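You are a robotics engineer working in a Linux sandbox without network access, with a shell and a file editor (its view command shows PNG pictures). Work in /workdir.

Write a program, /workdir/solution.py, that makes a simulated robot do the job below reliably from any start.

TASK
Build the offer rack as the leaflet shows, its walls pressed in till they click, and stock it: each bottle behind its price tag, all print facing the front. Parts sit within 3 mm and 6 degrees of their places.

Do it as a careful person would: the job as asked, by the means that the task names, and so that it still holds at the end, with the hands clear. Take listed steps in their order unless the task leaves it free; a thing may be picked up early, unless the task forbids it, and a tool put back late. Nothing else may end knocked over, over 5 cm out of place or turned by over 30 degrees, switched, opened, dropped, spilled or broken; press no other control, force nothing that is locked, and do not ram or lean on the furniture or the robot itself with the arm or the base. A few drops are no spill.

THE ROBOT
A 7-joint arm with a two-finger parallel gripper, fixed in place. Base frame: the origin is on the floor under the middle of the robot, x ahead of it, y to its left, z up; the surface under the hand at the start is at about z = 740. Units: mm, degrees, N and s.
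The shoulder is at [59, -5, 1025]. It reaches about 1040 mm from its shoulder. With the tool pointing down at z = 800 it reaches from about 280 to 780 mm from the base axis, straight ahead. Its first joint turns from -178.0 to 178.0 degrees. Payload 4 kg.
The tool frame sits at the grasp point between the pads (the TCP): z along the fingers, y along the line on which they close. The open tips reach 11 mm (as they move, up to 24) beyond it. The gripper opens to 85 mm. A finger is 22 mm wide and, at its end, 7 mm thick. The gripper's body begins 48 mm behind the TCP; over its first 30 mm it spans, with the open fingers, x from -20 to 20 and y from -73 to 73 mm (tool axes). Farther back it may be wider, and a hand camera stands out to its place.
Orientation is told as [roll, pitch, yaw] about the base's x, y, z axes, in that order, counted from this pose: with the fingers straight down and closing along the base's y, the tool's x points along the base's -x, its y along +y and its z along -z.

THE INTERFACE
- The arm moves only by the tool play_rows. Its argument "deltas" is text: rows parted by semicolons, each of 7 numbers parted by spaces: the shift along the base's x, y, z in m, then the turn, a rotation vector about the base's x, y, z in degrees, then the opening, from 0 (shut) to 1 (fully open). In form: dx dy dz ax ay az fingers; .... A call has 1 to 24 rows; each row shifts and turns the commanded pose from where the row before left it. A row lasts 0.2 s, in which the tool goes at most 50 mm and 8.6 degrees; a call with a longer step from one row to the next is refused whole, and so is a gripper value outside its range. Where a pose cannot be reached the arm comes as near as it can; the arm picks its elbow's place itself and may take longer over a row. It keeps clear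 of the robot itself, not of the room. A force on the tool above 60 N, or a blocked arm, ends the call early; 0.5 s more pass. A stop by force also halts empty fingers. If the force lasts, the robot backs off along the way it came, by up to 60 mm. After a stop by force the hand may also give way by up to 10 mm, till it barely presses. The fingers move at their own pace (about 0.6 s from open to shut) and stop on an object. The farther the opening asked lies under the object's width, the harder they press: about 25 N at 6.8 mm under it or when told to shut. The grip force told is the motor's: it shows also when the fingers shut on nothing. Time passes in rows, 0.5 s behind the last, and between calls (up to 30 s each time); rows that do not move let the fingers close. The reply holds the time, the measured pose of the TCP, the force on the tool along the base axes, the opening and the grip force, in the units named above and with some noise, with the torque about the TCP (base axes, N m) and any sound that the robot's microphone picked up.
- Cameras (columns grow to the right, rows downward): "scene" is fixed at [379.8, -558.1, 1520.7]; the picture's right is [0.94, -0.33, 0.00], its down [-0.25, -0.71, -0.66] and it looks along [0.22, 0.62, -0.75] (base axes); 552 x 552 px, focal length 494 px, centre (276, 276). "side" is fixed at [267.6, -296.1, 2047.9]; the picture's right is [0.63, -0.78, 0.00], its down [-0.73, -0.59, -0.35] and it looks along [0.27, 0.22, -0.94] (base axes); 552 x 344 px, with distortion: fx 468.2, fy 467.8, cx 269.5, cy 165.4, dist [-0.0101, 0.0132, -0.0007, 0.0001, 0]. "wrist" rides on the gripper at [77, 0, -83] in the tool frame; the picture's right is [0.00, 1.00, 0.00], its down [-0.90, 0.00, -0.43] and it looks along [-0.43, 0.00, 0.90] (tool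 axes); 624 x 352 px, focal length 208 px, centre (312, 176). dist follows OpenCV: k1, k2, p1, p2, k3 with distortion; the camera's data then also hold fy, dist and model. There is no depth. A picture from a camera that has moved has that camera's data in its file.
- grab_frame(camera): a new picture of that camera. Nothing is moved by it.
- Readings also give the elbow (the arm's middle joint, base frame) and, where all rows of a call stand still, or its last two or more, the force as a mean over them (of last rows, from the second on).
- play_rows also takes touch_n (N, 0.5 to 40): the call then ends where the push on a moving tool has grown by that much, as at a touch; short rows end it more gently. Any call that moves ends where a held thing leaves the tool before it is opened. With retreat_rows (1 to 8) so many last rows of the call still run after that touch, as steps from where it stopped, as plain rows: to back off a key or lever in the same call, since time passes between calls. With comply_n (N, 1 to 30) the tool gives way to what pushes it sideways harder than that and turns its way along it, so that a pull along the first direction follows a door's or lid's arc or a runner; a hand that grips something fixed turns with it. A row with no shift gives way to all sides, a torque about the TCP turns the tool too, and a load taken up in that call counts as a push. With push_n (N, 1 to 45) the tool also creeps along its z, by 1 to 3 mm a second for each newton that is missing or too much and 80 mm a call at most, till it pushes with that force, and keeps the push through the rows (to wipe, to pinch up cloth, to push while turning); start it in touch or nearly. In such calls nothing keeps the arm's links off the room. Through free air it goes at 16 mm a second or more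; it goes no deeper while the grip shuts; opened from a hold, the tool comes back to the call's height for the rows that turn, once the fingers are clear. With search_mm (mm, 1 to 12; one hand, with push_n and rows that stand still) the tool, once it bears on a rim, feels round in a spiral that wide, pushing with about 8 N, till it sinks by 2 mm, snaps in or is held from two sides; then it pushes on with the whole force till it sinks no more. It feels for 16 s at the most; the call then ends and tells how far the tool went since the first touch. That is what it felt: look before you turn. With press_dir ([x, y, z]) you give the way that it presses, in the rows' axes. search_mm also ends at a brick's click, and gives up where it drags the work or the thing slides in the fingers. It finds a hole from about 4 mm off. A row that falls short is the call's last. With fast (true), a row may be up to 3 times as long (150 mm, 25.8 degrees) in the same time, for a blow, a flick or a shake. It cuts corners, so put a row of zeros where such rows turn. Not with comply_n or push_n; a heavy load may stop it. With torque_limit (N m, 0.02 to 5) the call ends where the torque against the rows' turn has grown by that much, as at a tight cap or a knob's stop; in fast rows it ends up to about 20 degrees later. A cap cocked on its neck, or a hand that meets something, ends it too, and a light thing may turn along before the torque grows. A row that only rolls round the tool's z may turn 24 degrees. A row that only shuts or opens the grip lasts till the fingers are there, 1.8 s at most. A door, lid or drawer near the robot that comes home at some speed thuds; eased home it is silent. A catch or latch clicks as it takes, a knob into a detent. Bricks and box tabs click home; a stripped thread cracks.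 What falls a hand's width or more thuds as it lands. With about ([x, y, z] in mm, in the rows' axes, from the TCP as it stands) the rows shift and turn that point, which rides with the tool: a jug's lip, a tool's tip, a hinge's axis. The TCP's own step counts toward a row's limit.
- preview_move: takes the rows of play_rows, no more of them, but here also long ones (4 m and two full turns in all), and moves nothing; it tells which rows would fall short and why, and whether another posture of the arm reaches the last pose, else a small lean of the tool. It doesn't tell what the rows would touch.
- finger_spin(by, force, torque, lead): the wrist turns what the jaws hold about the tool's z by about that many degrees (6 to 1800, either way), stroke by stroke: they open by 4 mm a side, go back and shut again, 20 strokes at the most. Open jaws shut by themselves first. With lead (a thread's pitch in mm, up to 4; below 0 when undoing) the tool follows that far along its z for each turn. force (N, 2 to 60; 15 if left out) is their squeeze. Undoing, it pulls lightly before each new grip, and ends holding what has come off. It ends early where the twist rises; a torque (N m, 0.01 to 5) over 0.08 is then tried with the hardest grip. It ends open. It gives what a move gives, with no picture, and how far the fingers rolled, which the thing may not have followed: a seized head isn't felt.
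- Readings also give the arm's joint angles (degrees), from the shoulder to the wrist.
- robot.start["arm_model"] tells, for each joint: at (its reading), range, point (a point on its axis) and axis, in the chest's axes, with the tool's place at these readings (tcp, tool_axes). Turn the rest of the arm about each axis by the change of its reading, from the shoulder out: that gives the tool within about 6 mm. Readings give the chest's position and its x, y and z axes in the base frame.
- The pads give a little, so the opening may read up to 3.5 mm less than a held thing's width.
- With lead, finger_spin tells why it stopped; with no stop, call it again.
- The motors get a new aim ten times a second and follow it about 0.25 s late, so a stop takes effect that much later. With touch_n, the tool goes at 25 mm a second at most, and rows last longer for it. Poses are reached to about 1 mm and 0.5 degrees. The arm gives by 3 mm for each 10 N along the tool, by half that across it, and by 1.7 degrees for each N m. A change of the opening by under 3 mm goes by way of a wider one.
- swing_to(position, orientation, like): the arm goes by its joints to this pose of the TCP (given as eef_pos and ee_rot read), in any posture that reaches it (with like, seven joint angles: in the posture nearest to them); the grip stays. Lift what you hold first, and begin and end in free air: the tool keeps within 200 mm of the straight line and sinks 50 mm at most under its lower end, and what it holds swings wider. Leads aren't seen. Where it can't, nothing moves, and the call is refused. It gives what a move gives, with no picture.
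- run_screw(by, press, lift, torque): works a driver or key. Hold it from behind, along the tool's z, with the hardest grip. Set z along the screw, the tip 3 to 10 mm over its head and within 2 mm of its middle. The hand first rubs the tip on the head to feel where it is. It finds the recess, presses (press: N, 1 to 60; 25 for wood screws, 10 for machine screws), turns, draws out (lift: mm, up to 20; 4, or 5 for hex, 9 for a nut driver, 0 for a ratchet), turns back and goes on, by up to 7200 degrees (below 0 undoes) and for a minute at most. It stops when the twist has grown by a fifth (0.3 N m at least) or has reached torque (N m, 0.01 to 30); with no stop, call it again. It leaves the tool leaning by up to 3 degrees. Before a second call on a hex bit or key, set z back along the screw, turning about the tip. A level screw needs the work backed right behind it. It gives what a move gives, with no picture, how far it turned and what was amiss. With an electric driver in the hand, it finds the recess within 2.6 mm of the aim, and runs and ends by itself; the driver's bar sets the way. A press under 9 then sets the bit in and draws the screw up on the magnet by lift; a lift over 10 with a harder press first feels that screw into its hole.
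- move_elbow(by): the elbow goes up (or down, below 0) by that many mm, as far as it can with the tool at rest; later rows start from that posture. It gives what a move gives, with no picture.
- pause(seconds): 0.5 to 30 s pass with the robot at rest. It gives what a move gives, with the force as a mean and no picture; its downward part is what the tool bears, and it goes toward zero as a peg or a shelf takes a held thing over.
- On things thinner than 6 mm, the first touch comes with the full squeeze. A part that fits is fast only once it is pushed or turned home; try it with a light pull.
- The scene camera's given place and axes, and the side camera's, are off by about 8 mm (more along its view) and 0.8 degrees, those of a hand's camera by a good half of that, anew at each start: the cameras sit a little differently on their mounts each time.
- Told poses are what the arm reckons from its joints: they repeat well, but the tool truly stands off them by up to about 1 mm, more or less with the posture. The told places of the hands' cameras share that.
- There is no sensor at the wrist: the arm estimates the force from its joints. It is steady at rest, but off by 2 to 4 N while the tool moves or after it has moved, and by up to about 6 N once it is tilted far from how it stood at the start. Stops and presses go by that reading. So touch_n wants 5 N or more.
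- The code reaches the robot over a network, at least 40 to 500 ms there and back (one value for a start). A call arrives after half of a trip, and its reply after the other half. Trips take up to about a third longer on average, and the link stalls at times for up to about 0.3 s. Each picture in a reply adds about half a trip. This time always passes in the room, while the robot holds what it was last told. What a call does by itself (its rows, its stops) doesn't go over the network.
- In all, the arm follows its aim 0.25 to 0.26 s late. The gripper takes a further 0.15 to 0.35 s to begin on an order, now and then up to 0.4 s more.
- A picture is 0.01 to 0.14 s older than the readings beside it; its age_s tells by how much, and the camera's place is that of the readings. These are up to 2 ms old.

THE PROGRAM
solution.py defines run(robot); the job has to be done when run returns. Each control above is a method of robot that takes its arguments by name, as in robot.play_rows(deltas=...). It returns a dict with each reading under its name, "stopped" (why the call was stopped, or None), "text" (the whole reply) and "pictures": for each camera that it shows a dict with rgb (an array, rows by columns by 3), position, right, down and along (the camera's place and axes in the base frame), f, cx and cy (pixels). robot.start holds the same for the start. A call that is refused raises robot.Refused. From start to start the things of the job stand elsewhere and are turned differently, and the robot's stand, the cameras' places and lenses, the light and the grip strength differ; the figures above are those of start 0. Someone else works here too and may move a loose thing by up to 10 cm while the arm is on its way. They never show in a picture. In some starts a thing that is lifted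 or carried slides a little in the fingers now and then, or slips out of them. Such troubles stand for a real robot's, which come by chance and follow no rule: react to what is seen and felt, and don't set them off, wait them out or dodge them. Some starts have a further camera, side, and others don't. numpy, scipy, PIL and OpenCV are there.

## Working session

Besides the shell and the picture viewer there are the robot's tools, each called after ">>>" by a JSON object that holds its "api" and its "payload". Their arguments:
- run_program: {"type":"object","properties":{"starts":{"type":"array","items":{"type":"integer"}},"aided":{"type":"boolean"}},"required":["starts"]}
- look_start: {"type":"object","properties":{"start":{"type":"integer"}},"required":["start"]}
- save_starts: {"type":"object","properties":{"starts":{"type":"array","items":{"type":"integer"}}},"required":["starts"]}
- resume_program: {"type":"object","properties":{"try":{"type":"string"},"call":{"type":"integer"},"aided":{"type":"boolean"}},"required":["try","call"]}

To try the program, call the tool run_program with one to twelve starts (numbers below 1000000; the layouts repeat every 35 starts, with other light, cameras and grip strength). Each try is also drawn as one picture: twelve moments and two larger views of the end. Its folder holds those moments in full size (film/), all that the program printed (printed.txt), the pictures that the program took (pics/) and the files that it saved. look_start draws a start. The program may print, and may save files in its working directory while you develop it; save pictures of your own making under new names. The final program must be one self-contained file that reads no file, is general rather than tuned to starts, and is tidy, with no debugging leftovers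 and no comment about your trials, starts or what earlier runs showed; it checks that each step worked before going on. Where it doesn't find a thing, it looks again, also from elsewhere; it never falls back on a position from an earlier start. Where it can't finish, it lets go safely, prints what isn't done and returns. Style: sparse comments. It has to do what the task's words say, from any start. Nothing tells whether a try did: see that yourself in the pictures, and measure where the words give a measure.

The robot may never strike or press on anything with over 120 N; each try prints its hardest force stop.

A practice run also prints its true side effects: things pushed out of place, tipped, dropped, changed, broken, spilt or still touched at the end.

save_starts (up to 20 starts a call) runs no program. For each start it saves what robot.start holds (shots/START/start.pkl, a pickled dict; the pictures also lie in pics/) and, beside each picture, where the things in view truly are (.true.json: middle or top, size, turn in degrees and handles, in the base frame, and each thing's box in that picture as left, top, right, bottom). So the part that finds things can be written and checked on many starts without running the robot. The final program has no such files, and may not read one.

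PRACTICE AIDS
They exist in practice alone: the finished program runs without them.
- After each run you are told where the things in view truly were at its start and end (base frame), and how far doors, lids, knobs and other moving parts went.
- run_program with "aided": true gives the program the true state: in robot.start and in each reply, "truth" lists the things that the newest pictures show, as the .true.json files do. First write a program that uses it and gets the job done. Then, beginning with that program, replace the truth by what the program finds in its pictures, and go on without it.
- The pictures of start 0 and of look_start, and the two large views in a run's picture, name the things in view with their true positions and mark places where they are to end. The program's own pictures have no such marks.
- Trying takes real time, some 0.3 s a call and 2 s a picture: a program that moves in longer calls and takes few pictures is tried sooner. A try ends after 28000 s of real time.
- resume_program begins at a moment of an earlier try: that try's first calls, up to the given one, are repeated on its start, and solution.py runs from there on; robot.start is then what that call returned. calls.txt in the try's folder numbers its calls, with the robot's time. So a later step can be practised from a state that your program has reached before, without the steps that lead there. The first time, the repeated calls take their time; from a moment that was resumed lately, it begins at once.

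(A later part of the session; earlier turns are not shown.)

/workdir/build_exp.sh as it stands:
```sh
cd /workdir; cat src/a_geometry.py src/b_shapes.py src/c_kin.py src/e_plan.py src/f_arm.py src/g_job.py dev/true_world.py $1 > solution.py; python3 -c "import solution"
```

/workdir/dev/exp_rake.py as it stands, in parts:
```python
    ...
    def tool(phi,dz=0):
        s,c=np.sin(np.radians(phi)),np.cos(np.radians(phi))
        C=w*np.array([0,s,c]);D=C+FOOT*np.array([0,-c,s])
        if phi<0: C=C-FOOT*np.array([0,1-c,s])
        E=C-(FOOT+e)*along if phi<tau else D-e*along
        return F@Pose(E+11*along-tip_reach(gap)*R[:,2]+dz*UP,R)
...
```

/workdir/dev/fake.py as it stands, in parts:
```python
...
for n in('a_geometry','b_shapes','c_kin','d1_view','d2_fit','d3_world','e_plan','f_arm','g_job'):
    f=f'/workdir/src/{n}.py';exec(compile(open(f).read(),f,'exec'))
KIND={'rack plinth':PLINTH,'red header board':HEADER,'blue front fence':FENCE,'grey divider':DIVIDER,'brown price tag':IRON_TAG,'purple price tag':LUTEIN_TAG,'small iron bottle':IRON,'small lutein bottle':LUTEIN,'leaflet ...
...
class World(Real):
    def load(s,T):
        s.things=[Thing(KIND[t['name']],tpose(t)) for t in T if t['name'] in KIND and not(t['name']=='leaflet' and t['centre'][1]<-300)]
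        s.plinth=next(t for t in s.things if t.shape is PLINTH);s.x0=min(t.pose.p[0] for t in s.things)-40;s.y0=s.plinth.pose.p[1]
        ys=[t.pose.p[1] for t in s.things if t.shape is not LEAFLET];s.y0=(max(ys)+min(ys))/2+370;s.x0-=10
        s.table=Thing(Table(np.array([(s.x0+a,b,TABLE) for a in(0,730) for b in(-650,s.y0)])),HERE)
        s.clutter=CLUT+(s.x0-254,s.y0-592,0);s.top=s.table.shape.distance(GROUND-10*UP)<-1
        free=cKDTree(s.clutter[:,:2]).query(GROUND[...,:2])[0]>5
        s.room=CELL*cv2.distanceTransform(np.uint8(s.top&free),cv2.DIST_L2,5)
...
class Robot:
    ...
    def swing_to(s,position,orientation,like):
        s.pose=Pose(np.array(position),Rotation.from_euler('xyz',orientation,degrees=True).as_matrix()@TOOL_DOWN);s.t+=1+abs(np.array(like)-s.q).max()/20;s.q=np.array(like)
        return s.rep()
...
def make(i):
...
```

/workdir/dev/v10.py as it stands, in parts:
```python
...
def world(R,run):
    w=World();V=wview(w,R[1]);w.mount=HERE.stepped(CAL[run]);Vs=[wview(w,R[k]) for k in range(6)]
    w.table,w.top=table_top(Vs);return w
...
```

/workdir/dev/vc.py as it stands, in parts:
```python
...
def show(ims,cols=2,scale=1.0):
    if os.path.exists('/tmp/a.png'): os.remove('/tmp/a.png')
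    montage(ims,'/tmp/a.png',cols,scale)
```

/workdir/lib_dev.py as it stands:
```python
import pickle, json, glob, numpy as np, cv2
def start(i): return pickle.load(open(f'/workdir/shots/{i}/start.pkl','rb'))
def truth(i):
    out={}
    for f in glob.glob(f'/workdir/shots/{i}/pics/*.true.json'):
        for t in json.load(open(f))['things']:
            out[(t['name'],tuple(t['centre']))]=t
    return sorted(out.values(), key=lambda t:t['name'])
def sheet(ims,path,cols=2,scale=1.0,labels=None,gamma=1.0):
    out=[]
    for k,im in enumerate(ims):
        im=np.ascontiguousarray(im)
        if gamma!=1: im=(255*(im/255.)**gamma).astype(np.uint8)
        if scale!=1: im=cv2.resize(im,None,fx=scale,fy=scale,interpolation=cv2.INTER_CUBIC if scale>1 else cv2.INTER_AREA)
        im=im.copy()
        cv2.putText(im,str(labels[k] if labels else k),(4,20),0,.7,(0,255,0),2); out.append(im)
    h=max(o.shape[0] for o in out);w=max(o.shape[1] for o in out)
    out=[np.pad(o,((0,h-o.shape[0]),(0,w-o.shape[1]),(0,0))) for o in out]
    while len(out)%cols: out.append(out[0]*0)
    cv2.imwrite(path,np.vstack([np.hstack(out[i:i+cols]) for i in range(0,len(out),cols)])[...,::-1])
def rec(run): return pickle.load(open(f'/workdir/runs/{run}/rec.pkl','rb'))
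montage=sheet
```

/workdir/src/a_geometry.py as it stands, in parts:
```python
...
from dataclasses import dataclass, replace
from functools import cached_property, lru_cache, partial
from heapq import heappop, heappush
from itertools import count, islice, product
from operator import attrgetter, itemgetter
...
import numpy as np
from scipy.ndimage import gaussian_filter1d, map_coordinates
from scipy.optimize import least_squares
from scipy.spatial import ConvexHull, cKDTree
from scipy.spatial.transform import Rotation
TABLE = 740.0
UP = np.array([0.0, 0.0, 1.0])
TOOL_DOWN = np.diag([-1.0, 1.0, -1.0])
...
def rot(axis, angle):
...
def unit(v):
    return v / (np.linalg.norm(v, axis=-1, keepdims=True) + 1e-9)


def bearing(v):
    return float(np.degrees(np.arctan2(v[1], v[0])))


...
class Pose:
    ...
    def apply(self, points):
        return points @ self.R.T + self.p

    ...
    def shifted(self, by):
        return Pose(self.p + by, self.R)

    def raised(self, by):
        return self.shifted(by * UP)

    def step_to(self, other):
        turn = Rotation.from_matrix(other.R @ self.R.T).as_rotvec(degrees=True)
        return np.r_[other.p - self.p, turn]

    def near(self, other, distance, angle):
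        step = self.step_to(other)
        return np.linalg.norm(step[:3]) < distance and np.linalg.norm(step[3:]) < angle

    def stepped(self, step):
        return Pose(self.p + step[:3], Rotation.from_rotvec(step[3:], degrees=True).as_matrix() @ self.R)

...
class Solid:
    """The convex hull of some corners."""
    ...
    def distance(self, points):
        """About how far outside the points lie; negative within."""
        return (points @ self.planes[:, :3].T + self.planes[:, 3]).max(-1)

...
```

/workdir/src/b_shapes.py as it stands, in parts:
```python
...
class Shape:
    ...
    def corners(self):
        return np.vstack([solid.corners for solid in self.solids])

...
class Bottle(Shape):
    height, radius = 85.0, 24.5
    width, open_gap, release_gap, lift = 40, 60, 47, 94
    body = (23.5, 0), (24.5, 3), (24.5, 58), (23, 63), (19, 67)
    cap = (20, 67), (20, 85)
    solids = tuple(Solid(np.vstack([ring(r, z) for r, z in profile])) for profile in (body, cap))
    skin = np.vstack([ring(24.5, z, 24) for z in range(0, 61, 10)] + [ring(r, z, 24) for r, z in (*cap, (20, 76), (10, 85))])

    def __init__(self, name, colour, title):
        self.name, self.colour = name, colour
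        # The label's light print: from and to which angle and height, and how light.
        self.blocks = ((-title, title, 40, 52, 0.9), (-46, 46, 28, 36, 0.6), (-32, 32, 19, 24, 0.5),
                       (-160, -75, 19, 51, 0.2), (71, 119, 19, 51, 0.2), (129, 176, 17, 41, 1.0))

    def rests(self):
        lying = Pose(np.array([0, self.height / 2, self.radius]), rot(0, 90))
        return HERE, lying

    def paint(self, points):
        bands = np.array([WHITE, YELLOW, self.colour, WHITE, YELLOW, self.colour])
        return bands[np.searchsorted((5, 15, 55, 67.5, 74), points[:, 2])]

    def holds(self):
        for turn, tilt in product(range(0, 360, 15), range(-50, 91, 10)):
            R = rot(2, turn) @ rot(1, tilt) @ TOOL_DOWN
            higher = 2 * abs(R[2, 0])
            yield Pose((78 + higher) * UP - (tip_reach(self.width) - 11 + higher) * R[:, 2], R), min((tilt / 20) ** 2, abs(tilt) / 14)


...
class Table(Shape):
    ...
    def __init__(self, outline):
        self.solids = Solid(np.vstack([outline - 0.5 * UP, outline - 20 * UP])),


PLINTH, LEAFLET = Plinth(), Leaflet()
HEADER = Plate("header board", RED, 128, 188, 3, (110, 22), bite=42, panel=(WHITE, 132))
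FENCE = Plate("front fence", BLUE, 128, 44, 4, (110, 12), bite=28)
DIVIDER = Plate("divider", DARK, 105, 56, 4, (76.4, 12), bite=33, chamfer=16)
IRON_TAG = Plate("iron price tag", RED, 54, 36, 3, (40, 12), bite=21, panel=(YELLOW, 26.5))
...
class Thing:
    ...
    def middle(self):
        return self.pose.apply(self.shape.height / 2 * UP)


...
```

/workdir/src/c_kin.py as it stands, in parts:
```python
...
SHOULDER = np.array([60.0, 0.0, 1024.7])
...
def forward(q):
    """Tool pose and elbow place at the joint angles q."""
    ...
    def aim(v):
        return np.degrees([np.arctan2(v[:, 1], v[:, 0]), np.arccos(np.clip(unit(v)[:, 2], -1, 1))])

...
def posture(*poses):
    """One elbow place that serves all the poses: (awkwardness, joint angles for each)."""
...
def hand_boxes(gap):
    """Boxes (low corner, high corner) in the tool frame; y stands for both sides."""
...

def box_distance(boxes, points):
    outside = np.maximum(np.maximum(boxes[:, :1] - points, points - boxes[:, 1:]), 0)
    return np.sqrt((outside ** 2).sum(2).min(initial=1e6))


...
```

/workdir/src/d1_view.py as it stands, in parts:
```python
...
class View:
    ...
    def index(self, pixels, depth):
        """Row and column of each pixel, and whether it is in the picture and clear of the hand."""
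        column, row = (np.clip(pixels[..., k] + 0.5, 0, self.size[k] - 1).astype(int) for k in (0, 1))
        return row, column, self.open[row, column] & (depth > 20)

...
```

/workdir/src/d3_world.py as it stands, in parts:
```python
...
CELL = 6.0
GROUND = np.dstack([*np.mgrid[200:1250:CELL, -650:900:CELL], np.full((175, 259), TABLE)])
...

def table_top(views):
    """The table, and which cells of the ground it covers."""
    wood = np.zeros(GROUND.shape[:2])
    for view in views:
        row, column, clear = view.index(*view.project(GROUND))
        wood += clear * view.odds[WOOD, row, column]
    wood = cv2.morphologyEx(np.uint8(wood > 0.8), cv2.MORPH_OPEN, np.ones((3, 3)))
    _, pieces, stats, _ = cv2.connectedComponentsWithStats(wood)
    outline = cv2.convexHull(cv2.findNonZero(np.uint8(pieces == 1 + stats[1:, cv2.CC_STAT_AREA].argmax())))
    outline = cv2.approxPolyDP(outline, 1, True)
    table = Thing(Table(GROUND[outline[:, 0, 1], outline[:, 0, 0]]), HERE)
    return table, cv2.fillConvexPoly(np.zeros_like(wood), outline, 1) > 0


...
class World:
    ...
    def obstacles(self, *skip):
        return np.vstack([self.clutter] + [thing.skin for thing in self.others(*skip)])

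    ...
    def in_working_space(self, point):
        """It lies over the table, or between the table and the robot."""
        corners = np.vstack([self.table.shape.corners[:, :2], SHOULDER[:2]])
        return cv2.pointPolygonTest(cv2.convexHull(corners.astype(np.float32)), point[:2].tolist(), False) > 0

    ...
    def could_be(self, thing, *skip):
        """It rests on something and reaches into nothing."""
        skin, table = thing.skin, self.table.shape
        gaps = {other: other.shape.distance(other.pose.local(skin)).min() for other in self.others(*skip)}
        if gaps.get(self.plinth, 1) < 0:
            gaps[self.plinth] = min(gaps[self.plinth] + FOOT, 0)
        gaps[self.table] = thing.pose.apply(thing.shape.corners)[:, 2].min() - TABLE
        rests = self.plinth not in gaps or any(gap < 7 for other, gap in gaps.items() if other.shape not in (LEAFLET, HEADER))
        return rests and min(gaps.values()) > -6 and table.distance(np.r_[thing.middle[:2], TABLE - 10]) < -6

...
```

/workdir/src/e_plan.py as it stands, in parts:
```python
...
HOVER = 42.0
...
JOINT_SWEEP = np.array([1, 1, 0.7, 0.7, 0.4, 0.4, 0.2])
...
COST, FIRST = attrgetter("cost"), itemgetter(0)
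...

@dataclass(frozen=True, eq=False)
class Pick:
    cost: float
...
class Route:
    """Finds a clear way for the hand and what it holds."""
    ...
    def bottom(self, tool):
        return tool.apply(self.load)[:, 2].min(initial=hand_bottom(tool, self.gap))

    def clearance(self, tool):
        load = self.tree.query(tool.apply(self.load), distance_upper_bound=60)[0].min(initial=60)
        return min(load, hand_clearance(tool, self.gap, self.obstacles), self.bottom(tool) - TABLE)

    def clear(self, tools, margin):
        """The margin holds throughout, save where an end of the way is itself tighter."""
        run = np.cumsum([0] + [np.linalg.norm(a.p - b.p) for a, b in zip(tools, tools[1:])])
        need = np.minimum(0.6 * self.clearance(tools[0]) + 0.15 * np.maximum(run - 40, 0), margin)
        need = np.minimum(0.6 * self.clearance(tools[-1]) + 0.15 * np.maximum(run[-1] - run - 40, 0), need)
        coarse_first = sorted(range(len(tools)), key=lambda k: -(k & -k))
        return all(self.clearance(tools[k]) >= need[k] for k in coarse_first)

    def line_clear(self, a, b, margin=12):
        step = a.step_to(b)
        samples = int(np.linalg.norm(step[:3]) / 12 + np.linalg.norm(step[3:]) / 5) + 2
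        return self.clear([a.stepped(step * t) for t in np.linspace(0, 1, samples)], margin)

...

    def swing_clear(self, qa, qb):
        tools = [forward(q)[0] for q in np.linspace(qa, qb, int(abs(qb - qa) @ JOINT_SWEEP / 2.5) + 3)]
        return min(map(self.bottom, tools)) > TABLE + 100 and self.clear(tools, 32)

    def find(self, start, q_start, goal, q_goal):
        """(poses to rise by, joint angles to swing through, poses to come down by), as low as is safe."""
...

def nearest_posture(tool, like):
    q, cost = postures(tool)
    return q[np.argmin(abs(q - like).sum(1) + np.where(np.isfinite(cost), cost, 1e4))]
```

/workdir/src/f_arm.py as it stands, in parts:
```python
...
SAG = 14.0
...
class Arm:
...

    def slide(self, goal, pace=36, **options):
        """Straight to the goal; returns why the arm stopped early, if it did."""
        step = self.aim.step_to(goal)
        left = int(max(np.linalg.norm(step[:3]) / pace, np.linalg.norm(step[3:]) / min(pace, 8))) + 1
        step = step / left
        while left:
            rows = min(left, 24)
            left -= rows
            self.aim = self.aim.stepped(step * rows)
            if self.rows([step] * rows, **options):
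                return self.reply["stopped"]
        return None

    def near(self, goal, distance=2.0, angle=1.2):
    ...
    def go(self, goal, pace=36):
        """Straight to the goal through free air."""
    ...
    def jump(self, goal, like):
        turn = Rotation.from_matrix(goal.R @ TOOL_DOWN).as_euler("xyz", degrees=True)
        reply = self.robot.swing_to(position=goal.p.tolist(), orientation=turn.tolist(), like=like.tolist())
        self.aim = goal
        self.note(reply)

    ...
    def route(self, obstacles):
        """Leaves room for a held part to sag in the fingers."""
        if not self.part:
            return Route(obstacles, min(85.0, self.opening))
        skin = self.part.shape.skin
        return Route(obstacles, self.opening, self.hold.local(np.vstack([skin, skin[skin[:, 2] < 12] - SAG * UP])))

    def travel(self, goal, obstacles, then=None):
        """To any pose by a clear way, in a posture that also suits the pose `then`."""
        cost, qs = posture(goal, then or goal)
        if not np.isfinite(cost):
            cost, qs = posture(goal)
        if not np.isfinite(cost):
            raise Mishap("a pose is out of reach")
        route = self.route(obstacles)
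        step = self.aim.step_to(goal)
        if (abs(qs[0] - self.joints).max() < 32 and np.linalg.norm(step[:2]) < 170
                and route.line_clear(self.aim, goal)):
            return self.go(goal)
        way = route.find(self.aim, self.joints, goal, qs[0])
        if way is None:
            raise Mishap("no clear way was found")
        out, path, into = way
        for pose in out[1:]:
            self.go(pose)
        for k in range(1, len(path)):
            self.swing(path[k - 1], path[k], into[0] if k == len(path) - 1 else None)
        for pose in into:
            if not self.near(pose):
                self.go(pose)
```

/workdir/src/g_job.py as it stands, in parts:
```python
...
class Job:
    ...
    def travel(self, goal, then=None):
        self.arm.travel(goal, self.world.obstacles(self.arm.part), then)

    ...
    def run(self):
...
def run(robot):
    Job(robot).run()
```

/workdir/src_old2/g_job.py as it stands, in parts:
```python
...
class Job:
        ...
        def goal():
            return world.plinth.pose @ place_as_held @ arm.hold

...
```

```bash
cd /workdir; cp -r src src_old4; python3 - <<'E'
import re
def sub(f,a,b,n=1):
    s=open(f).read();assert s.count(a)>=1,(f,a);assert n!=1 or s.count(a)==1,(f,a,s.count(a));open(f,'w').write(s.replace(a,b))
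# ---- table edge distance
sub('src/b_shapes.py','''        self.solids = Solid(np.vstack([outline - 0.5 * UP, outline - 20 * UP])),
''','''        self.solids = Solid(np.vstack([outline - 0.5 * UP, outline - 20 * UP])),
        self.outline = outline[:, :2].astype(np.float32)

    def inland(self, point):
        """How far the point lies within the edge."""
        return cv2.pointPolygonTest(self.outline, point[:2].tolist(), True)
''')
sub('src/b_shapes.py','width, open_gap, release_gap, lift = 40, 60, 47, 94','width, open_gap, release_gap, lift, bite = 40, 60, 47, 94, 18')
sub('src/d3_world.py','''        skin, table = thing.skin, self.table.shape
''','''        skin = thing.skin
''')
sub('src/d3_world.py','table.distance(np.r_[thing.middle[:2], TABLE - 10]) < -6','self.table.shape.inland(thing.middle) > 6')
sub('src/d3_world.py','np.vstack([self.table.shape.corners[:, :2], SHOULDER[:2]])','np.vstack([self.table.shape.outline, SHOULDER[:2]])')
# ---- skim
sub('src/e_plan.py','''    def swing_clear(self, qa, qb):
        tools = [forward(q)[0] for q in np.linspace(qa, qb, int(abs(qb - qa) @ JOINT_SWEEP / 2.5) + 3)]
''','''    def skim(self, start, q_start, goal, q_goal, table):
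        """A way for a held part that keeps low over the table, round things rather than over them; or None."""
        qs, low = sweep(q_start, q_goal), TABLE + HOVER - SAG
        spine = [start, *(forward(q)[0] for q in qs[1:-1]), goal]
        aside = 28 * unit(np.cross(UP, goal.p - start.p))
        first, last = ((k, 0, max(0, round((self.bottom(spine[k]) - low) / 24))) for k in (0, len(qs) - 1))
        ends = [(tool.p, 0.8 * self.clearance(tool)) for tool in (start, goal)]
        limit = max(posture(start)[0], posture(goal)[0]) + 5
        order = count()
        queue, seen = [(0.0, next(order), 0.0, first, [], q_start, 0.0)], set()
        while queue and len(seen) < 1500:
            _, _, cost, cell, way, q, room_before = heappop(queue)
            if cell in seen:
                continue
            k, j, level = cell
            pose = spine[k] if cell in (first, last) else spine[k].shifted(j * aside).raised(low + 24 * level - self.bottom(spine[k]))
            room = self.clearance(pose)
            if room < min(20, *(tight + 0.15 * np.linalg.norm(pose.p - p) for p, tight in ends)) or posture(pose)[0] > limit:
                seen.add(cell)
                continue
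            q_next = nearest_posture(pose, qs[k])
            if way and (abs(q_next - q).max() > 35 or min(room, room_before) < 26 and not self.line_clear(way[-1], pose)):
                continue
            seen.add(cell)
            way = way + [pose]
            if cell == last:
                return way[1:]
            inland = table.inland(pose.apply(self.load.mean(0)))
            risk = 1 + 0.5 * level + max(0, 27 - room) / 8 + min(max(0, 90 - inland), 120) / 25
            for step in product((0, 1), (-1, 0, 1), (-1, 0, 1)):
                to = k + step[0], j + step[1], level + step[2]
                if to[0] <= last[0] and abs(to[1]) < 7 and to[2] >= 0 and to not in seen:
                    more = cost + risk * np.linalg.norm(step)
                    ahead = 1.6 * np.linalg.norm(np.subtract(last, to))
                    heappush(queue, (more + ahead, next(order), more, to, way, q_next, room))
        return None

    def swing_clear(self, qa, qb):
        tools = [forward(q)[0] for q in sweep(qa, qb)]
''')
sub('src/e_plan.py','''def nearest_posture(tool, like):''','''def sweep(qa, qb):
    return np.linspace(qa, qb, int(abs(qb - qa) @ JOINT_SWEEP / 2.5) + 3)


def nearest_posture(tool, like):''')
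# ---- arm
sub('src/f_arm.py','''    def slide(self, goal, pace=36, **options):
        """Straight to the goal; returns why the arm stopped early, if it did."""
        step = self.aim.step_to(goal)
        left = int(max(np.linalg.norm(step[:3]) / pace, np.linalg.norm(step[3:]) / min(pace, 8))) + 1
        step = step / left
        while left:
            rows = min(left, 24)
            left -= rows
            self.aim = self.aim.stepped(step * rows)
            if self.rows([step] * rows, **options):
                return self.reply["stopped"]
        return None
''','''    def follow(self, way, pace=36, **options):
        """Straight from pose to pose; returns why the arm stopped early, if it did."""
        steps = []
        for a, b in pairwise([self.aim, *way]):
            step = a.step_to(b)
            rows = int(max(np.linalg.norm(step[:3]) / pace, np.linalg.norm(step[3:]) / min(pace, 8))) + 1
            steps += [step / rows] * rows
        for k in range(0, len(steps), 24):
            self.aim = reduce(Pose.stepped, steps[k:k + 24], self.aim)
            if self.rows(steps[k:k + 24], **options):
                return self.reply["stopped"]
        return None

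    def slide(self, goal, pace=36, **options):
        return self.follow([goal], pace, **options)
''')
sub('src/a_geometry.py','lru_cache, partial','lru_cache, partial, reduce')
sub('src/a_geometry.py','count, islice, product','count, islice, pairwise, product')
sub('src/f_arm.py','''        turn = Rotation.from_matrix(goal.R @ TOOL_DOWN).as_euler("xyz", degrees=True)
        reply = self.robot.swing_to(position=goal.p.tolist(), orientation=turn.tolist(), like=like.tolist())
''','''        reply = self.robot.swing_to(position=goal.p.tolist(), orientation=roll_pitch_yaw(goal.R @ TOOL_DOWN), like=like.tolist())
''')
sub('src/a_geometry.py','''@dataclass(frozen=True, eq=False)
class Pose:''','''def roll_pitch_yaw(R):
    yaw = bearing(R[:, 0])
    rest = rot(2, -yaw) @ R
    return [bearing((rest[1, 1], -rest[1, 2])), bearing((rest[0, 0], -rest[2, 0])), yaw]


@dataclass(frozen=True, eq=False)
class Pose:''')
sub('src/f_arm.py','''    def travel(self, goal, obstacles, then=None):''','''    def travel(self, goal, world, then=None):''')
sub('src/f_arm.py','''        route = self.route(obstacles)
''','''        route = self.route(world.obstacles(self.part))
''')
sub('src/f_arm.py','''            return self.go(goal)
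        way = route.find(''','''            return self.go(goal)
        way = self.part and route.skim(self.aim, self.joints, goal, qs[0], world.table.shape)
        if way:
            if not self.follow(way) and self.near(goal, 6, 4):
                return None
            self.aim = self.pose
        way = route.find(''')
sub('src/g_job.py','self.arm.travel(goal, self.world.obstacles(self.arm.part), then)','self.arm.travel(goal, self.world, then)')
E
cat > dev/y1.py <<'E'
"""Statistics of the low carries on the stand-in."""
import sys;ARG=sys.argv[1:];__name__='x'
exec(open('/workdir/dev/fake.py').read())
S=[];o=Route.skim
def skim(s,a,qa,b,qb,table):
    t=time.time();w=o(s,a,qa,b,qb,table)
    S.append((time.time()-t,w and len(w),w and np.mean([s.bottom(p)-TABLE+SAG for p in w]),s.bottom(b)-TABLE+SAG,round(abs(qa-qb).max()),qa[5]*qb[5]<0,w and min(table.inland(p.p) for p in w)))
    return w
Route.skim=skim
for i in map(int,ARG):
    S.clear();job,r=make(i);job.run()
    print(i,'t',round(r.t),'bad',r.bad,job.notes,' '.join(f"{t:.1f}s:{n}@{h:.0f}" if n else f"{t:.1f}s:NONE(dq{dq},{int(fl)})" for t,n,h,hb,dq,fl,inl in S),flush=True)
E
export OMP_NUM_THREADS=1; (python3 dev/y1.py 0 1 2 3 4 5 > /tmp/y1a.txt 2>&1 &  python3 dev/y1.py 6 7 8 9 10 11 > /tmp/y1b.txt 2>&1; wait); cat /tmp/y1a.txt /tmp/y1b.txt | grep -v stocked
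```

```text
0 t 777 bad 0 [] 1.4s:NONE(dq44,0) 2.0s:NONE(dq52,0) 1.3s:NONE(dq145,0) 1.8s:NONE(dq167,0) 0.9s:NONE(dq60,0) 1.7s:NONE(dq56,0) 1.8s:18@97 1.4s:NONE(dq240,0) 1.7s:NONE(dq306,0) 1.4s:NONE(dq71,0) 1.4s:NONE(dq35,0)
1 t 797 bad 0 ['header pick 7'] 1.5s:NONE(dq114,0) 2.0s:NONE(dq48,0) 1.8s:NONE(dq256,0) 1.4s:NONE(dq37,0) 1.5s:NONE(dq223,0) 1.6s:NONE(dq74,0) 1.4s:NONE(dq91,0) 1.2s:NONE(dq128,0) 1.3s:NONE(dq276,0) 1.2s:NONE(dq115,0) 1.3s:NONE(dq263,0)
2 t 748 bad 0 ['header pick 5', 'lutein pick 5'] 1.9s:NONE(dq205,0) 1.3s:NONE(dq150,0) 2.2s:NONE(dq163,0) 1.7s:NONE(dq163,0) 1.6s:NONE(dq161,0) 1.9s:NONE(dq177,0) 2.6s:NONE(dq110,0) 1.5s:NONE(dq70,0) 1.5s:NONE(dq198,0) 1.4s:NONE(dq52,0) 1.6s:NONE(dq194,0)
3 t 711 bad 0 [] 1.5s:NONE(dq92,0) 2.0s:NONE(dq102,0) 1.8s:NONE(dq190,0) 1.0s:NONE(dq245,0) 1.9s:NONE(dq68,0) 1.7s:NONE(dq82,0) 1.9s:NONE(dq96,0) 1.3s:NONE(dq201,0) 0.7s:19@62 1.5s:NONE(dq164,0) 1.3s:NONE(dq49,0)
4 t 769 bad 0 [] 2.1s:NONE(dq198,0) 1.9s:NONE(dq223,0) 2.2s:NONE(dq94,0) 1.8s:NONE(dq122,0) 1.3s:NONE(dq155,0) 2.2s:NONE(dq148,0) 2.5s:NONE(dq82,0) 1.3s:NONE(dq133,0) 1.9s:NONE(dq161,0) 2.0s:NONE(dq78,0) 1.6s:NONE(dq128,0)
5 t 760 bad 0 [] 1.6s:NONE(dq118,0) 2.7s:NONE(dq27,0) 1.8s:NONE(dq23,0) 1.7s:NONE(dq39,0) 0.8s:10@72 2.0s:NONE(dq105,0) 2.9s:NONE(dq92,0) 2.5s:NONE(dq68,0) 1.8s:NONE(dq149,0) 1.5s:NONE(dq82,0) 1.5s:NONE(dq138,0)
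6 t 795 bad 0 ['front  pick 5', 'stand lutein'] 1.2s:22@69 1.1s:NONE(dq155,0) 1.5s:34@54 1.5s:NONE(dq34,0) 1.1s:38@52 1.8s:NONE(dq64,0) 0.3s:35@50 1.4s:NONE(dq33,0) 1.3s:NONE(dq43,0) 0.0s:22@50 0.8s:22@58 0.4s:40@49
7 t 766 bad 0 [] 1.6s:NONE(dq180,0) 1.2s:NONE(dq34,0) 1.5s:NONE(dq97,0) 1.6s:NONE(dq79,0) 1.7s:NONE(dq84,0) 2.1s:NONE(dq175,0) 2.0s:NONE(dq153,0) 1.8s:NONE(dq136,0) 1.3s:NONE(dq53,0) 1.8s:NONE(dq168,0) 1.5s:NONE(dq136,0)
8 t 741 bad 0 [] 2.2s:33@77 1.7s:NONE(dq99,0) 1.8s:NONE(dq54,0) 1.1s:NONE(dq208,0) 1.9s:NONE(dq60,0) 1.5s:38@64 2.4s:NONE(dq175,0) 1.3s:NONE(dq153,0) 0.7s:20@88 1.4s:NONE(dq213,0) 1.3s:25@69
9 t 720 bad 0 [] 1.0s:15@60 1.8s:NONE(dq105,0) 1.8s:NONE(dq212,0) 1.8s:NONE(dq47,0) 1.6s:NONE(dq66,0) 1.6s:NONE(dq97,0) 1.7s:NONE(dq64,0) 1.5s:NONE(dq163,0) 1.7s:NONE(dq261,0) 1.3s:NONE(dq79,0) 1.1s:NONE(dq127,0)
10 t 840 bad 0 [] 1.7s:42@80 1.6s:NONE(dq134,0) 2.5s:NONE(dq66,0) 1.6s:NONE(dq90,0) 0.2s:19@45 2.3s:NONE(dq217,0) 2.2s:NONE(dq162,0) 1.7s:NONE(dq210,0) 2.1s:NONE(dq228,0) 1.8s:NONE(dq190,0) 1.7s:NONE(dq152,0)
11 t 718 bad 0 [] 1.6s:NONE(dq47,0) 1.5s:NONE(dq68,0) 1.4s:NONE(dq124,0) 1.3s:NONE(dq153,0) 1.9s:39@62 2.3s:NONE(dq112,0) 2.9s:NONE(dq146,0) 2.1s:NONE(dq265,0) 2.1s:NONE(dq99,0) 1.9s:NONE(dq53,0)
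```

```bash
cd /workdir; cat > dev/sub.py <<'E'
def sub(f,a,b):
    f='/workdir/src/'+f+'.py';s=open(f).read();assert s.count(a)==1,(f,a,s.count(a));open(f,'w').write(s.replace(a,b))
def between(f,a,z,b):
    """Replace from the start of a up to the start of z."""
    f='/workdir/src/'+f+'.py';s=open(f).read();assert s.count(a)==1,(f,a,s.count(a));i=s.index(a);j=s.index(z,i+1) if z else len(s);open(f,'w').write(s[:i]+b+s[j:])
E
python3 - <<'E'
exec(open('/workdir/dev/sub.py').read())
between('e_plan','    def skim(self','    def swing_clear','''    def lifts(self, tools, shifts):
        """By how much each tool, at each shift, must rise to pass over all. Near the way's ends less margin will do."""
        top = np.zeros(GROUND.shape[:2], np.float32)
        np.maximum.at(top, cells_under(self.obstacles), self.obstacles[:, 2])
        discs = (cv2.getStructuringElement(cv2.MORPH_ELLIPSE, (2 * n + 1,) * 2) for n in (1, 2, 3, 4))
        floors = np.array([cv2.dilate(top, disc) + len(disc) * CELL / 2 for disc in discs]).clip(TABLE + HOVER - SAG)
        ends = [(end.p, 0.8 * self.clearance(end)) for end in (tools[0], tools[-1])]
        body = np.vstack([self.load, hand_points(self.gap)])
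        for tool in tools:
            margin = np.min([tight + 0.15 * np.hypot(*(tool.p + shifts - p)[:, :2].T) for p, tight in ends], 0)
            points = tool.apply(body) + shifts[:, None]
            grade = np.clip(margin // CELL - 1, 0, 3).astype(int)[:, None]
            yield (floors[(grade, *cells_under(points))] - points[..., 2]).max(1)

    def skim(self, start, q_start, goal, q_goal, table):
        """A way for a held part that keeps low over the table, round things rather than over them; or None."""
        qs = sweep(q_start, q_goal)
        spine = [start, *(forward(q)[0] for q in qs[1:-1]), goal]
        shifts = np.arange(-6, 7)[:, None] * 26 * unit(np.cross(UP, goal.p - start.p))
        first, last = (0, 6), (len(qs) - 1, 6)
        lifts = np.array(list(self.lifts(spine, shifts)))
        lifts[first] = lifts[last] = 0
        limit = max(posture(start)[0], posture(goal)[0]) + 5
        queue, ways = [(0.0, first, first)], {first: []}
        while queue and not ways.get(last):
            cost, cell, before = heappop(queue)
            if ways.get(cell):
                continue
            pose = spine[cell[0]].shifted(shifts[cell[1]]).raised(lifts[cell])
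            ways[cell] = ways[before] + [pose]
            edge = table.inland(pose.apply(self.load.mean(0)))
            risk = (self.bottom(pose) - TABLE + SAG) / HOVER + np.clip(90 - edge, 0, 120) / 25
            for step in ((1, -1), (1, 0), (1, 1), (0, -1), (0, 1)) if posture(pose)[0] < limit else ():
                to = cell[0] + step[0], cell[1] + step[1]
                if to[0] < len(spine) and 0 <= to[1] < len(shifts):
                    climb = abs(spine[to[0]].p[2] + lifts[to] - pose.p[2])
                    heappush(queue, (cost + risk * np.hypot(*step) + climb / 12, to, cell))
        if last not in ways:
            return None
        heights = maximum_filter1d([pose.p[2] for pose in ways[last]], 3)
        way = [start, *(pose.raised(z - pose.p[2]) for pose, z in zip(ways[last], heights)), goal]
        sound = all(posture(a, b)[0] < limit + 3 and self.line_clear(a, b) for a, b in pairwise(way))
        return way[1:] if sound else None

''')
sub('a_geometry','gaussian_filter1d, map_coordinates','gaussian_filter1d, maximum_filter1d')
sub('a_geometry','from scipy.optimize import least_squares\n','')
sub('c_kin','def box_distance(','''def hand_points(gap):
    half = np.vstack([np.array(list(product(*(np.linspace(a, b, int((b - a) / 16) + 2) for a, b in zip(*corners)))))
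                      for corners in hand_boxes(gap)])
    return np.vstack([half, half * (1, -1, 1)])


def box_distance(''')
sub('d3_world','def table_top(','''def cells_under(points):
    return tuple(np.clip((points[..., k] - GROUND[0, 0, k]) / CELL + 0.5, 0, GROUND.shape[k] - 1).astype(int) for k in (0, 1))


def table_top(''')
E
grep -n -E 'map_coordinates|least_squares' src/*.py
export OMP_NUM_THREADS=1; (python3 dev/y1.py 0 1 2 3 4 5 > /tmp/y1a.txt 2>&1 &  python3 dev/y1.py 6 7 8 9 10 11 > /tmp/y1b.txt 2>&1; wait); cat /tmp/y1a.txt /tmp/y1b.txt | grep -v stocked
```

```text
0 t 787 bad 0 [] 0.2s:35@45 0.4s:38@76 0.6s:69@71 0.3s:39@55 0.5s:67@65 0.3s:36@90 0.4s:20@82 0.7s:94@108 0.4s:50@94 0.5s:77@58 0.3s:39@67
1 t 799 bad 0 ['header pick 7'] 0.4s:42@50 0.4s:41@87 0.6s:52@87 0.2s:30@73 0.7s:66@97 0.6s:68@50 0.5s:63@52 0.4s:46@81 0.4s:45@70 0.3s:33@71 0.3s:43@51
2 t 752 bad 0 ['header pick 5', 'lutein pick 5'] 0.3s:37@53 0.5s:71@111 0.4s:48@141 0.4s:53@116 0.3s:31@50 0.4s:47@104 0.5s:59@97 0.5s:63@99 0.3s:47@95 0.3s:43@98 1.1s:42@104
3 t 709 bad 0 [] 0.2s:21@53 0.5s:45@138 0.4s:52@54 1.8s:69@50 0.7s:49@121 0.3s:32@59 0.4s:32@65 0.4s:53@86 0.3s:21@62 0.4s:39@67 0.3s:40@68
4 t 773 bad 0 [] 0.2s:NONE(dq198,0) 0.3s:35@59 0.4s:NONE(dq94,0) 0.5s:41@120 0.2s:33@49 0.6s:NONE(dq148,0) 0.8s:82@104 0.6s:52@115 0.4s:51@75 0.2s:NONE(dq78,0) 0.5s:NONE(dq128,0)
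5 t 777 bad 0 [] 0.5s:53@58 0.4s:31@140 0.4s:19@83 0.3s:29@138 0.1s:12@59 0.4s:49@69 0.5s:51@73 0.7s:NONE(dq68,0) 0.4s:34@87 0.4s:NONE(dq82,0) 0.4s:57@52
6 t 819 bad 0 ['front  pick 5', 'stand lutein'] 0.2s:25@69 0.5s:86@80 0.4s:36@53 0.4s:32@74 0.3s:40@52 0.4s:48@50 0.3s:37@46 0.2s:32@103 0.2s:33@72 0.2s:24@42 0.5s:24@61 0.3s:43@54
7 t 781 bad 0 [] 0.3s:NONE(dq180,0) 0.2s:28@46 0.2s:29@57 0.4s:38@78 0.5s:50@50 0.7s:NONE(dq175,0) 0.6s:66@69 0.4s:48@104 0.3s:NONE(dq53,0) 0.3s:NONE(dq168,0) 0.6s:63@73
8 t 741 bad 0 [] 0.2s:NONE(dq120,0) 0.3s:NONE(dq99,0) 0.3s:NONE(dq54,0) 0.6s:70@112 0.4s:48@44 0.3s:40@61 0.3s:32@61 0.4s:45@112 0.2s:22@86 0.5s:50@66 0.4s:28@70
9 t 712 bad 0 [] 0.2s:17@54 0.3s:34@133 0.4s:44@81 0.3s:48@44 0.3s:35@84 0.3s:26@65 0.4s:49@64 0.3s:37@100 0.4s:54@55 0.2s:26@79 0.2s:30@69
10 t 846 bad 0 [] 0.4s:44@77 0.2s:29@89 0.5s:58@64 0.2s:30@78 0.1s:20@47 0.6s:68@81 0.6s:52@44 0.1s:NONE(dq210,0) 0.6s:68@127 0.6s:NONE(dq190,0) 0.5s:58@76
11 t 745 bad 0 [] 0.3s:44@55 0.4s:51@91 0.4s:54@79 0.3s:43@79 0.3s:41@57 0.4s:46@64 0.6s:70@99 0.4s:50@84 0.6s:85@81 0.4s:55@64
```

```bash
cd /workdir; cat > dev/y2.py <<'E'
"""Draws the low carries of some layouts."""
import sys;ARG=sys.argv[1:];__name__='x'
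exec(open('/workdir/dev/fake.py').read())
ims=[];o=Route.skim
def skim(s,a,qa,b,qb,table):
    w=o(s,a,qa,b,qb,table)
    im=np.full((330,400,3),255,'u1');px=lambda p:(int((750-p[1])*.4),int((1000-p[0])*.4))
    for p in s.obstacles[np.argsort(s.obstacles[:,2])]: g=int(220-min(p[2]-TABLE,200));cv2.circle(im,px(p),1,(g,g,g),-1)
    cv2.polylines(im,[np.array([px(p) for p in table.outline])],True,(180,120,0))
    for q in sweep(qa,qb): cv2.circle(im,px(forward(q)[0].p),1,(0,0,255),-1)
    for p in w or []:
        h=s.bottom(p)-TABLE+SAG;c=(0,170,0) if h<60 else (230,170,0) if h<110 else (255,0,0) if h<170 else (255,0,255)
        cv2.circle(im,px(p.apply(s.load.mean(0))),3,c,-1)
    cv2.putText(im,f'{job.arm.part.shape.name} {w and len(w)} dq{abs(qa-qb).max():.0f}',(40,20),0,.5,(0,0,0));ims.append(im)
    return w
Route.skim=skim
for i in map(int,ARG):
    job,r=make(i);job.run()
lib_dev.montage(ims[:16],'/tmp/a.png',4,1.0)
E
python3 dev/y2.py 2 4
```

```text
The rack is built and stocked.
The rack is built and stocked.
```

View /tmp/a.png

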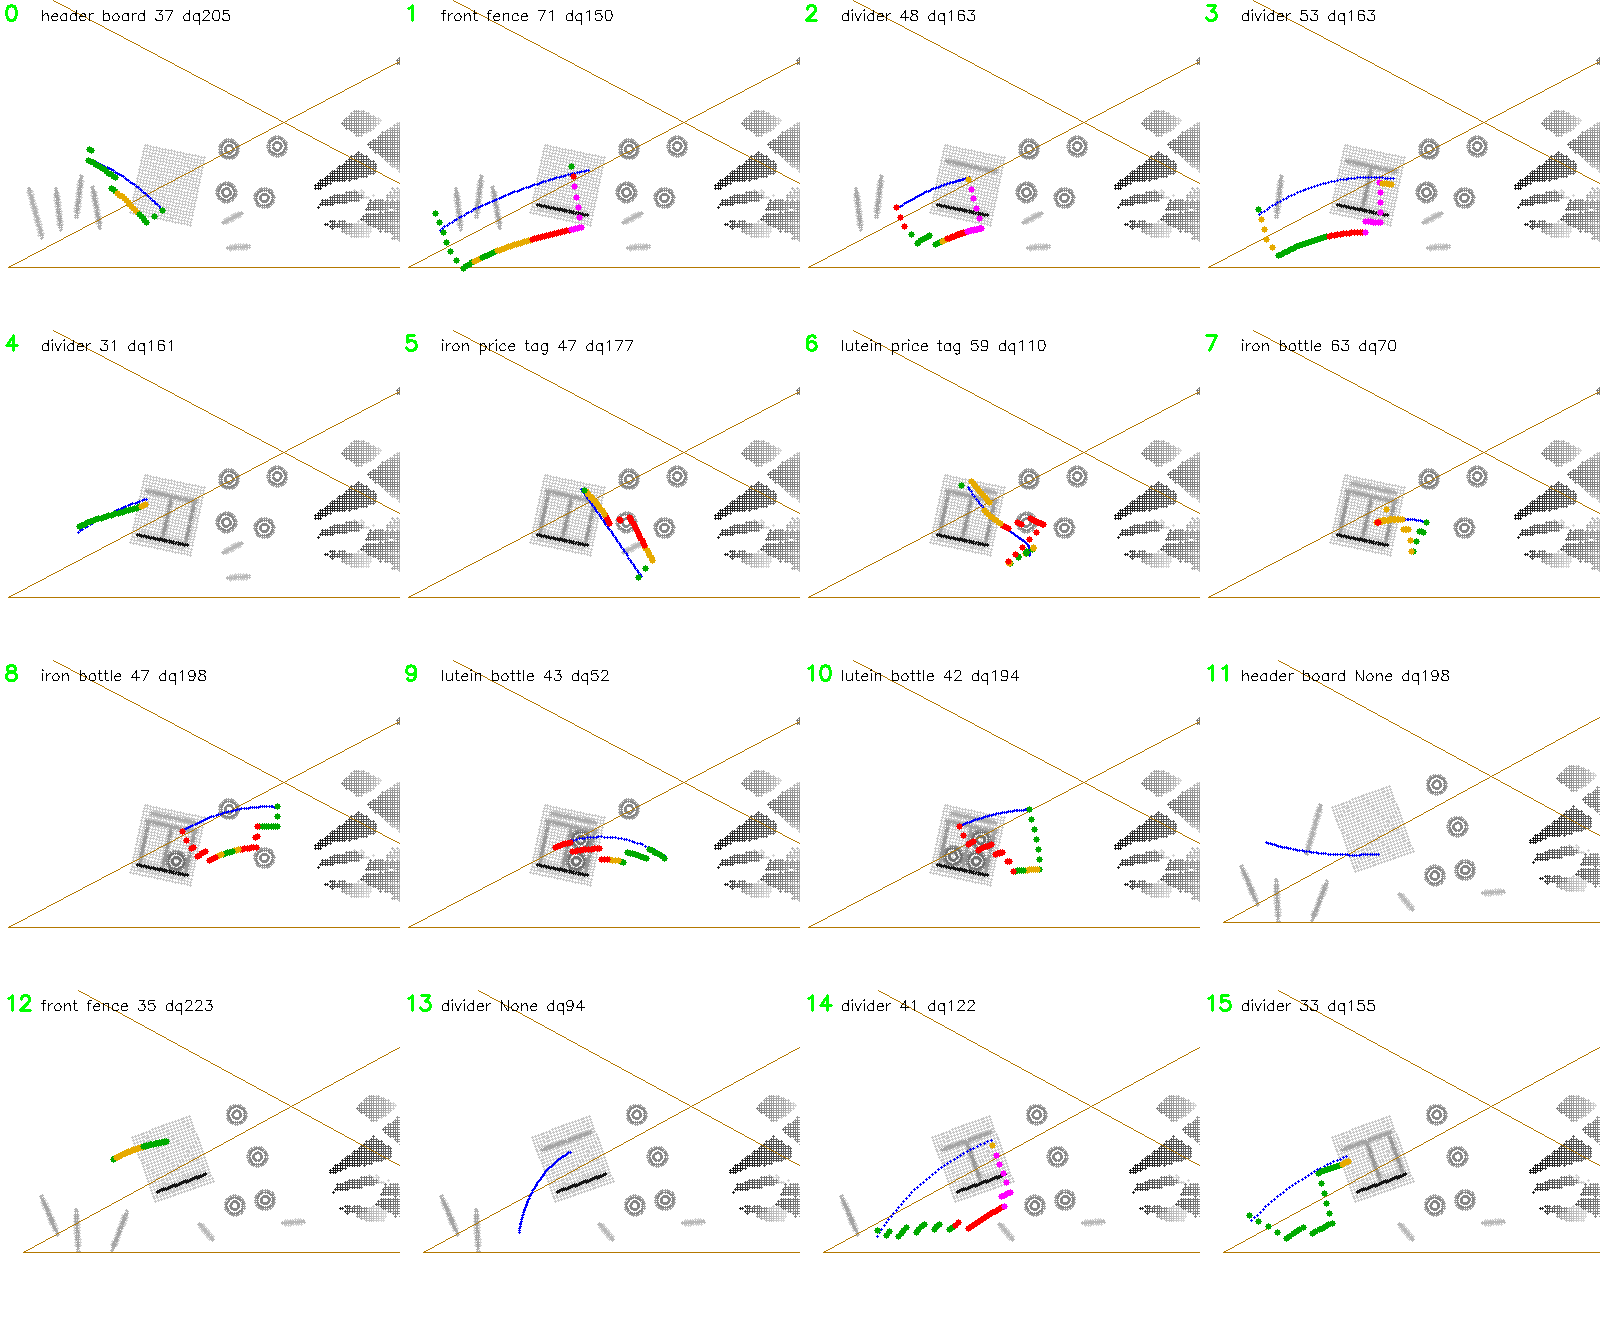

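```bash
cd /workdir; python3 - <<'E'
exec(open('/workdir/dev/sub.py').read())
sub('b_shapes','self.outline = outline[:, :2].astype(np.float32)','self.outline = cv2.convexHull(outline[:, :2].astype(np.float32))[:, 0]')
between('e_plan','    def skim(self','    def swing_clear','''    def skim(self, spine, table):
        """The risk and the poses of a way beside this one that keeps low, round things rather than over them."""
        start, goal = spine[0], spine[-1]
        shifts = np.arange(-6, 7)[:, None] * 26 * unit(np.cross(UP, goal.p - start.p))
        first, last = (0, 6), (len(spine) - 1, 6)
        lifts = np.array(list(self.lifts(spine, shifts)))
        lifts[first] = lifts[last] = 0
        limit = max(posture(start)[0], posture(goal)[0]) + 5
        queue, ways = [(0.0, first, None)], {None: []}
        while queue and last not in ways:
            cost, cell, before = heappop(queue)
            if cell in ways:
                continue
            pose = spine[cell[0]].shifted(shifts[cell[1]]).raised(lifts[cell])
            ways[cell] = ways[before] + [pose]
            edge = table.inland(pose.apply(self.load.mean(0)))
            risk = (self.bottom(pose) - TABLE + SAG) / HOVER + np.clip(90 - edge, 0, 120) / 25
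            for step in ((1, -1), (1, 0), (1, 1), (0, -1), (0, 1)) if posture(pose)[0] < limit else ():
                to = cell[0] + step[0], cell[1] + step[1]
                if to[0] < len(spine) and 0 <= to[1] < len(shifts):
                    climb = abs(spine[to[0]].p[2] + lifts[to] - pose.p[2])
                    heappush(queue, (cost + risk * np.hypot(*step) + climb / 12, to, cell))
        if last in ways:
            heights = maximum_filter1d([pose.p[2] for pose in ways[last]], 3)
            way = [start, *(pose.raised(z - pose.p[2]) for pose, z in zip(ways[last], heights)), goal]
            if all(posture(a, b)[0] < limit + 3 and self.line_clear(a, b) for a, b in pairwise(way)):
                return cost, way[1:]
        return np.inf, None

    def carry(self, start, q_start, goal, q_goal, table):
        """A low way for a held part, with the wrist turning early or late; or None."""
        spines = []
        for share in (0.05, 0.45, 0.9):
            turned = np.r_[(q_start + share * (q_goal - q_start))[:6], q_goal[6]]
            qs = *sweep(q_start, turned)[1:], *sweep(turned, q_goal)[1:-1]
            spines.append([start, *(forward(q)[0] for q in qs), goal])
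        return min((self.skim(spine, table) for spine in spines), key=FIRST)[1]

''')
sub('f_arm','route.skim(self.aim','route.carry(self.aim')
E
sed -i 's/o=Route.skim/o=Route.carry/; s/^Route.skim=skim/Route.carry=skim/' dev/y1.py dev/y2.py
export OMP_NUM_THREADS=1; (python3 dev/y1.py 0 1 2 3 4 5 > /tmp/y1a.txt 2>&1 &  python3 dev/y1.py 6 7 8 9 10 11 > /tmp/y1b.txt 2>&1; wait); cat /tmp/y1a.txt /tmp/y1b.txt | grep -v stocked;python3 dev/y2.py 4 2
```

```text
0 t 804 bad 0 [] 0.8s:36@44 1.2s:40@74 2.0s:74@62 1.2s:40@48 1.7s:69@65 1.0s:37@80 0.6s:21@81 2.9s:97@78 1.3s:51@67 1.8s:78@56 0.9s:40@64
1 t 820 bad 0 ['header pick 7'] 1.0s:43@48 1.1s:43@73 1.4s:52@58 0.7s:32@59 1.8s:66@67 1.8s:69@47 1.5s:68@51 1.1s:45@60 1.3s:46@58 0.7s:35@56 1.2s:45@51
2 t 751 bad 0 ['header pick 5', 'lutein pick 5'] 1.0s:38@51 1.0s:NONE(dq150,0) 1.2s:48@59 0.8s:52@80 0.6s:32@45 1.3s:48@79 1.6s:61@95 1.1s:NONE(dq70,0) 1.0s:48@50 2.3s:44@96 0.8s:40@51
3 t 712 bad 0 [] 0.5s:23@52 0.8s:NONE(dq102,0) 1.3s:50@67 1.8s:71@68 0.5s:NONE(dq68,0) 0.9s:34@53 0.9s:34@64 1.4s:55@59 0.5s:21@68 0.9s:42@52 0.9s:42@52
4 t 788 bad 0 [] 0.5s:NONE(dq198,0) 0.9s:37@56 1.3s:64@54 0.9s:43@60 0.6s:34@46 1.7s:NONE(dq148,0) 2.5s:85@85 1.3s:53@60 1.3s:54@72 0.8s:NONE(dq78,0) 1.3s:NONE(dq128,0)
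5 t 785 bad 0 [] 1.3s:55@47 0.9s:33@68 0.5s:21@57 0.7s:30@51 0.4s:14@51 1.3s:51@68 1.5s:53@71 1.4s:NONE(dq68,0) 0.7s:36@52 1.2s:NONE(dq82,0) 1.2s:60@49
6 t 809 bad 0 ['front  pick 5', 'stand lutein'] 0.5s:23@53 1.2s:NONE(dq155,0) 0.9s:35@55 0.7s:33@45 0.8s:40@59 1.2s:50@50 0.9s:38@45 0.8s:33@98 0.7s:35@71 0.4s:25@42 0.6s:25@60 0.9s:45@51
7 t 783 bad 0 [] 0.9s:NONE(dq180,0) 0.6s:30@46 0.5s:29@57 0.7s:39@71 1.1s:50@44 2.2s:NONE(dq175,0) 1.8s:69@52 1.1s:47@86 0.6s:NONE(dq53,0) 0.8s:NONE(dq168,0) 1.6s:NONE(dq136,0)
8 t 755 bad 0 [] 0.7s:36@59 0.5s:NONE(dq99,0) 0.9s:NONE(dq54,0) 2.3s:75@68 1.1s:49@44 1.3s:41@59 1.0s:33@59 1.1s:46@60 0.6s:24@76 1.2s:55@51 0.6s:28@56
9 t 733 bad 0 [] 0.4s:18@46 1.0s:35@118 1.3s:46@63 1.3s:49@48 0.8s:35@76 0.8s:28@61 1.3s:50@54 0.9s:38@59 1.3s:56@53 0.6s:27@67 0.5s:25@60
10 t 859 bad 0 [] 0.9s:45@59 0.6s:30@51 1.2s:59@60 0.4s:31@83 0.5s:22@47 1.9s:69@75 1.6s:53@44 0.5s:NONE(dq210,0) 1.7s:69@78 1.4s:72@107 1.3s:62@61
11 t 757 bad 0 [] 0.9s:42@44 1.2s:51@49 1.4s:54@52 1.0s:44@45 1.1s:43@61 1.2s:48@64 1.6s:72@100 1.4s:52@69 1.9s:84@85 1.3s:56@63
The rack is built and stocked.
The rack is built and stocked.
```

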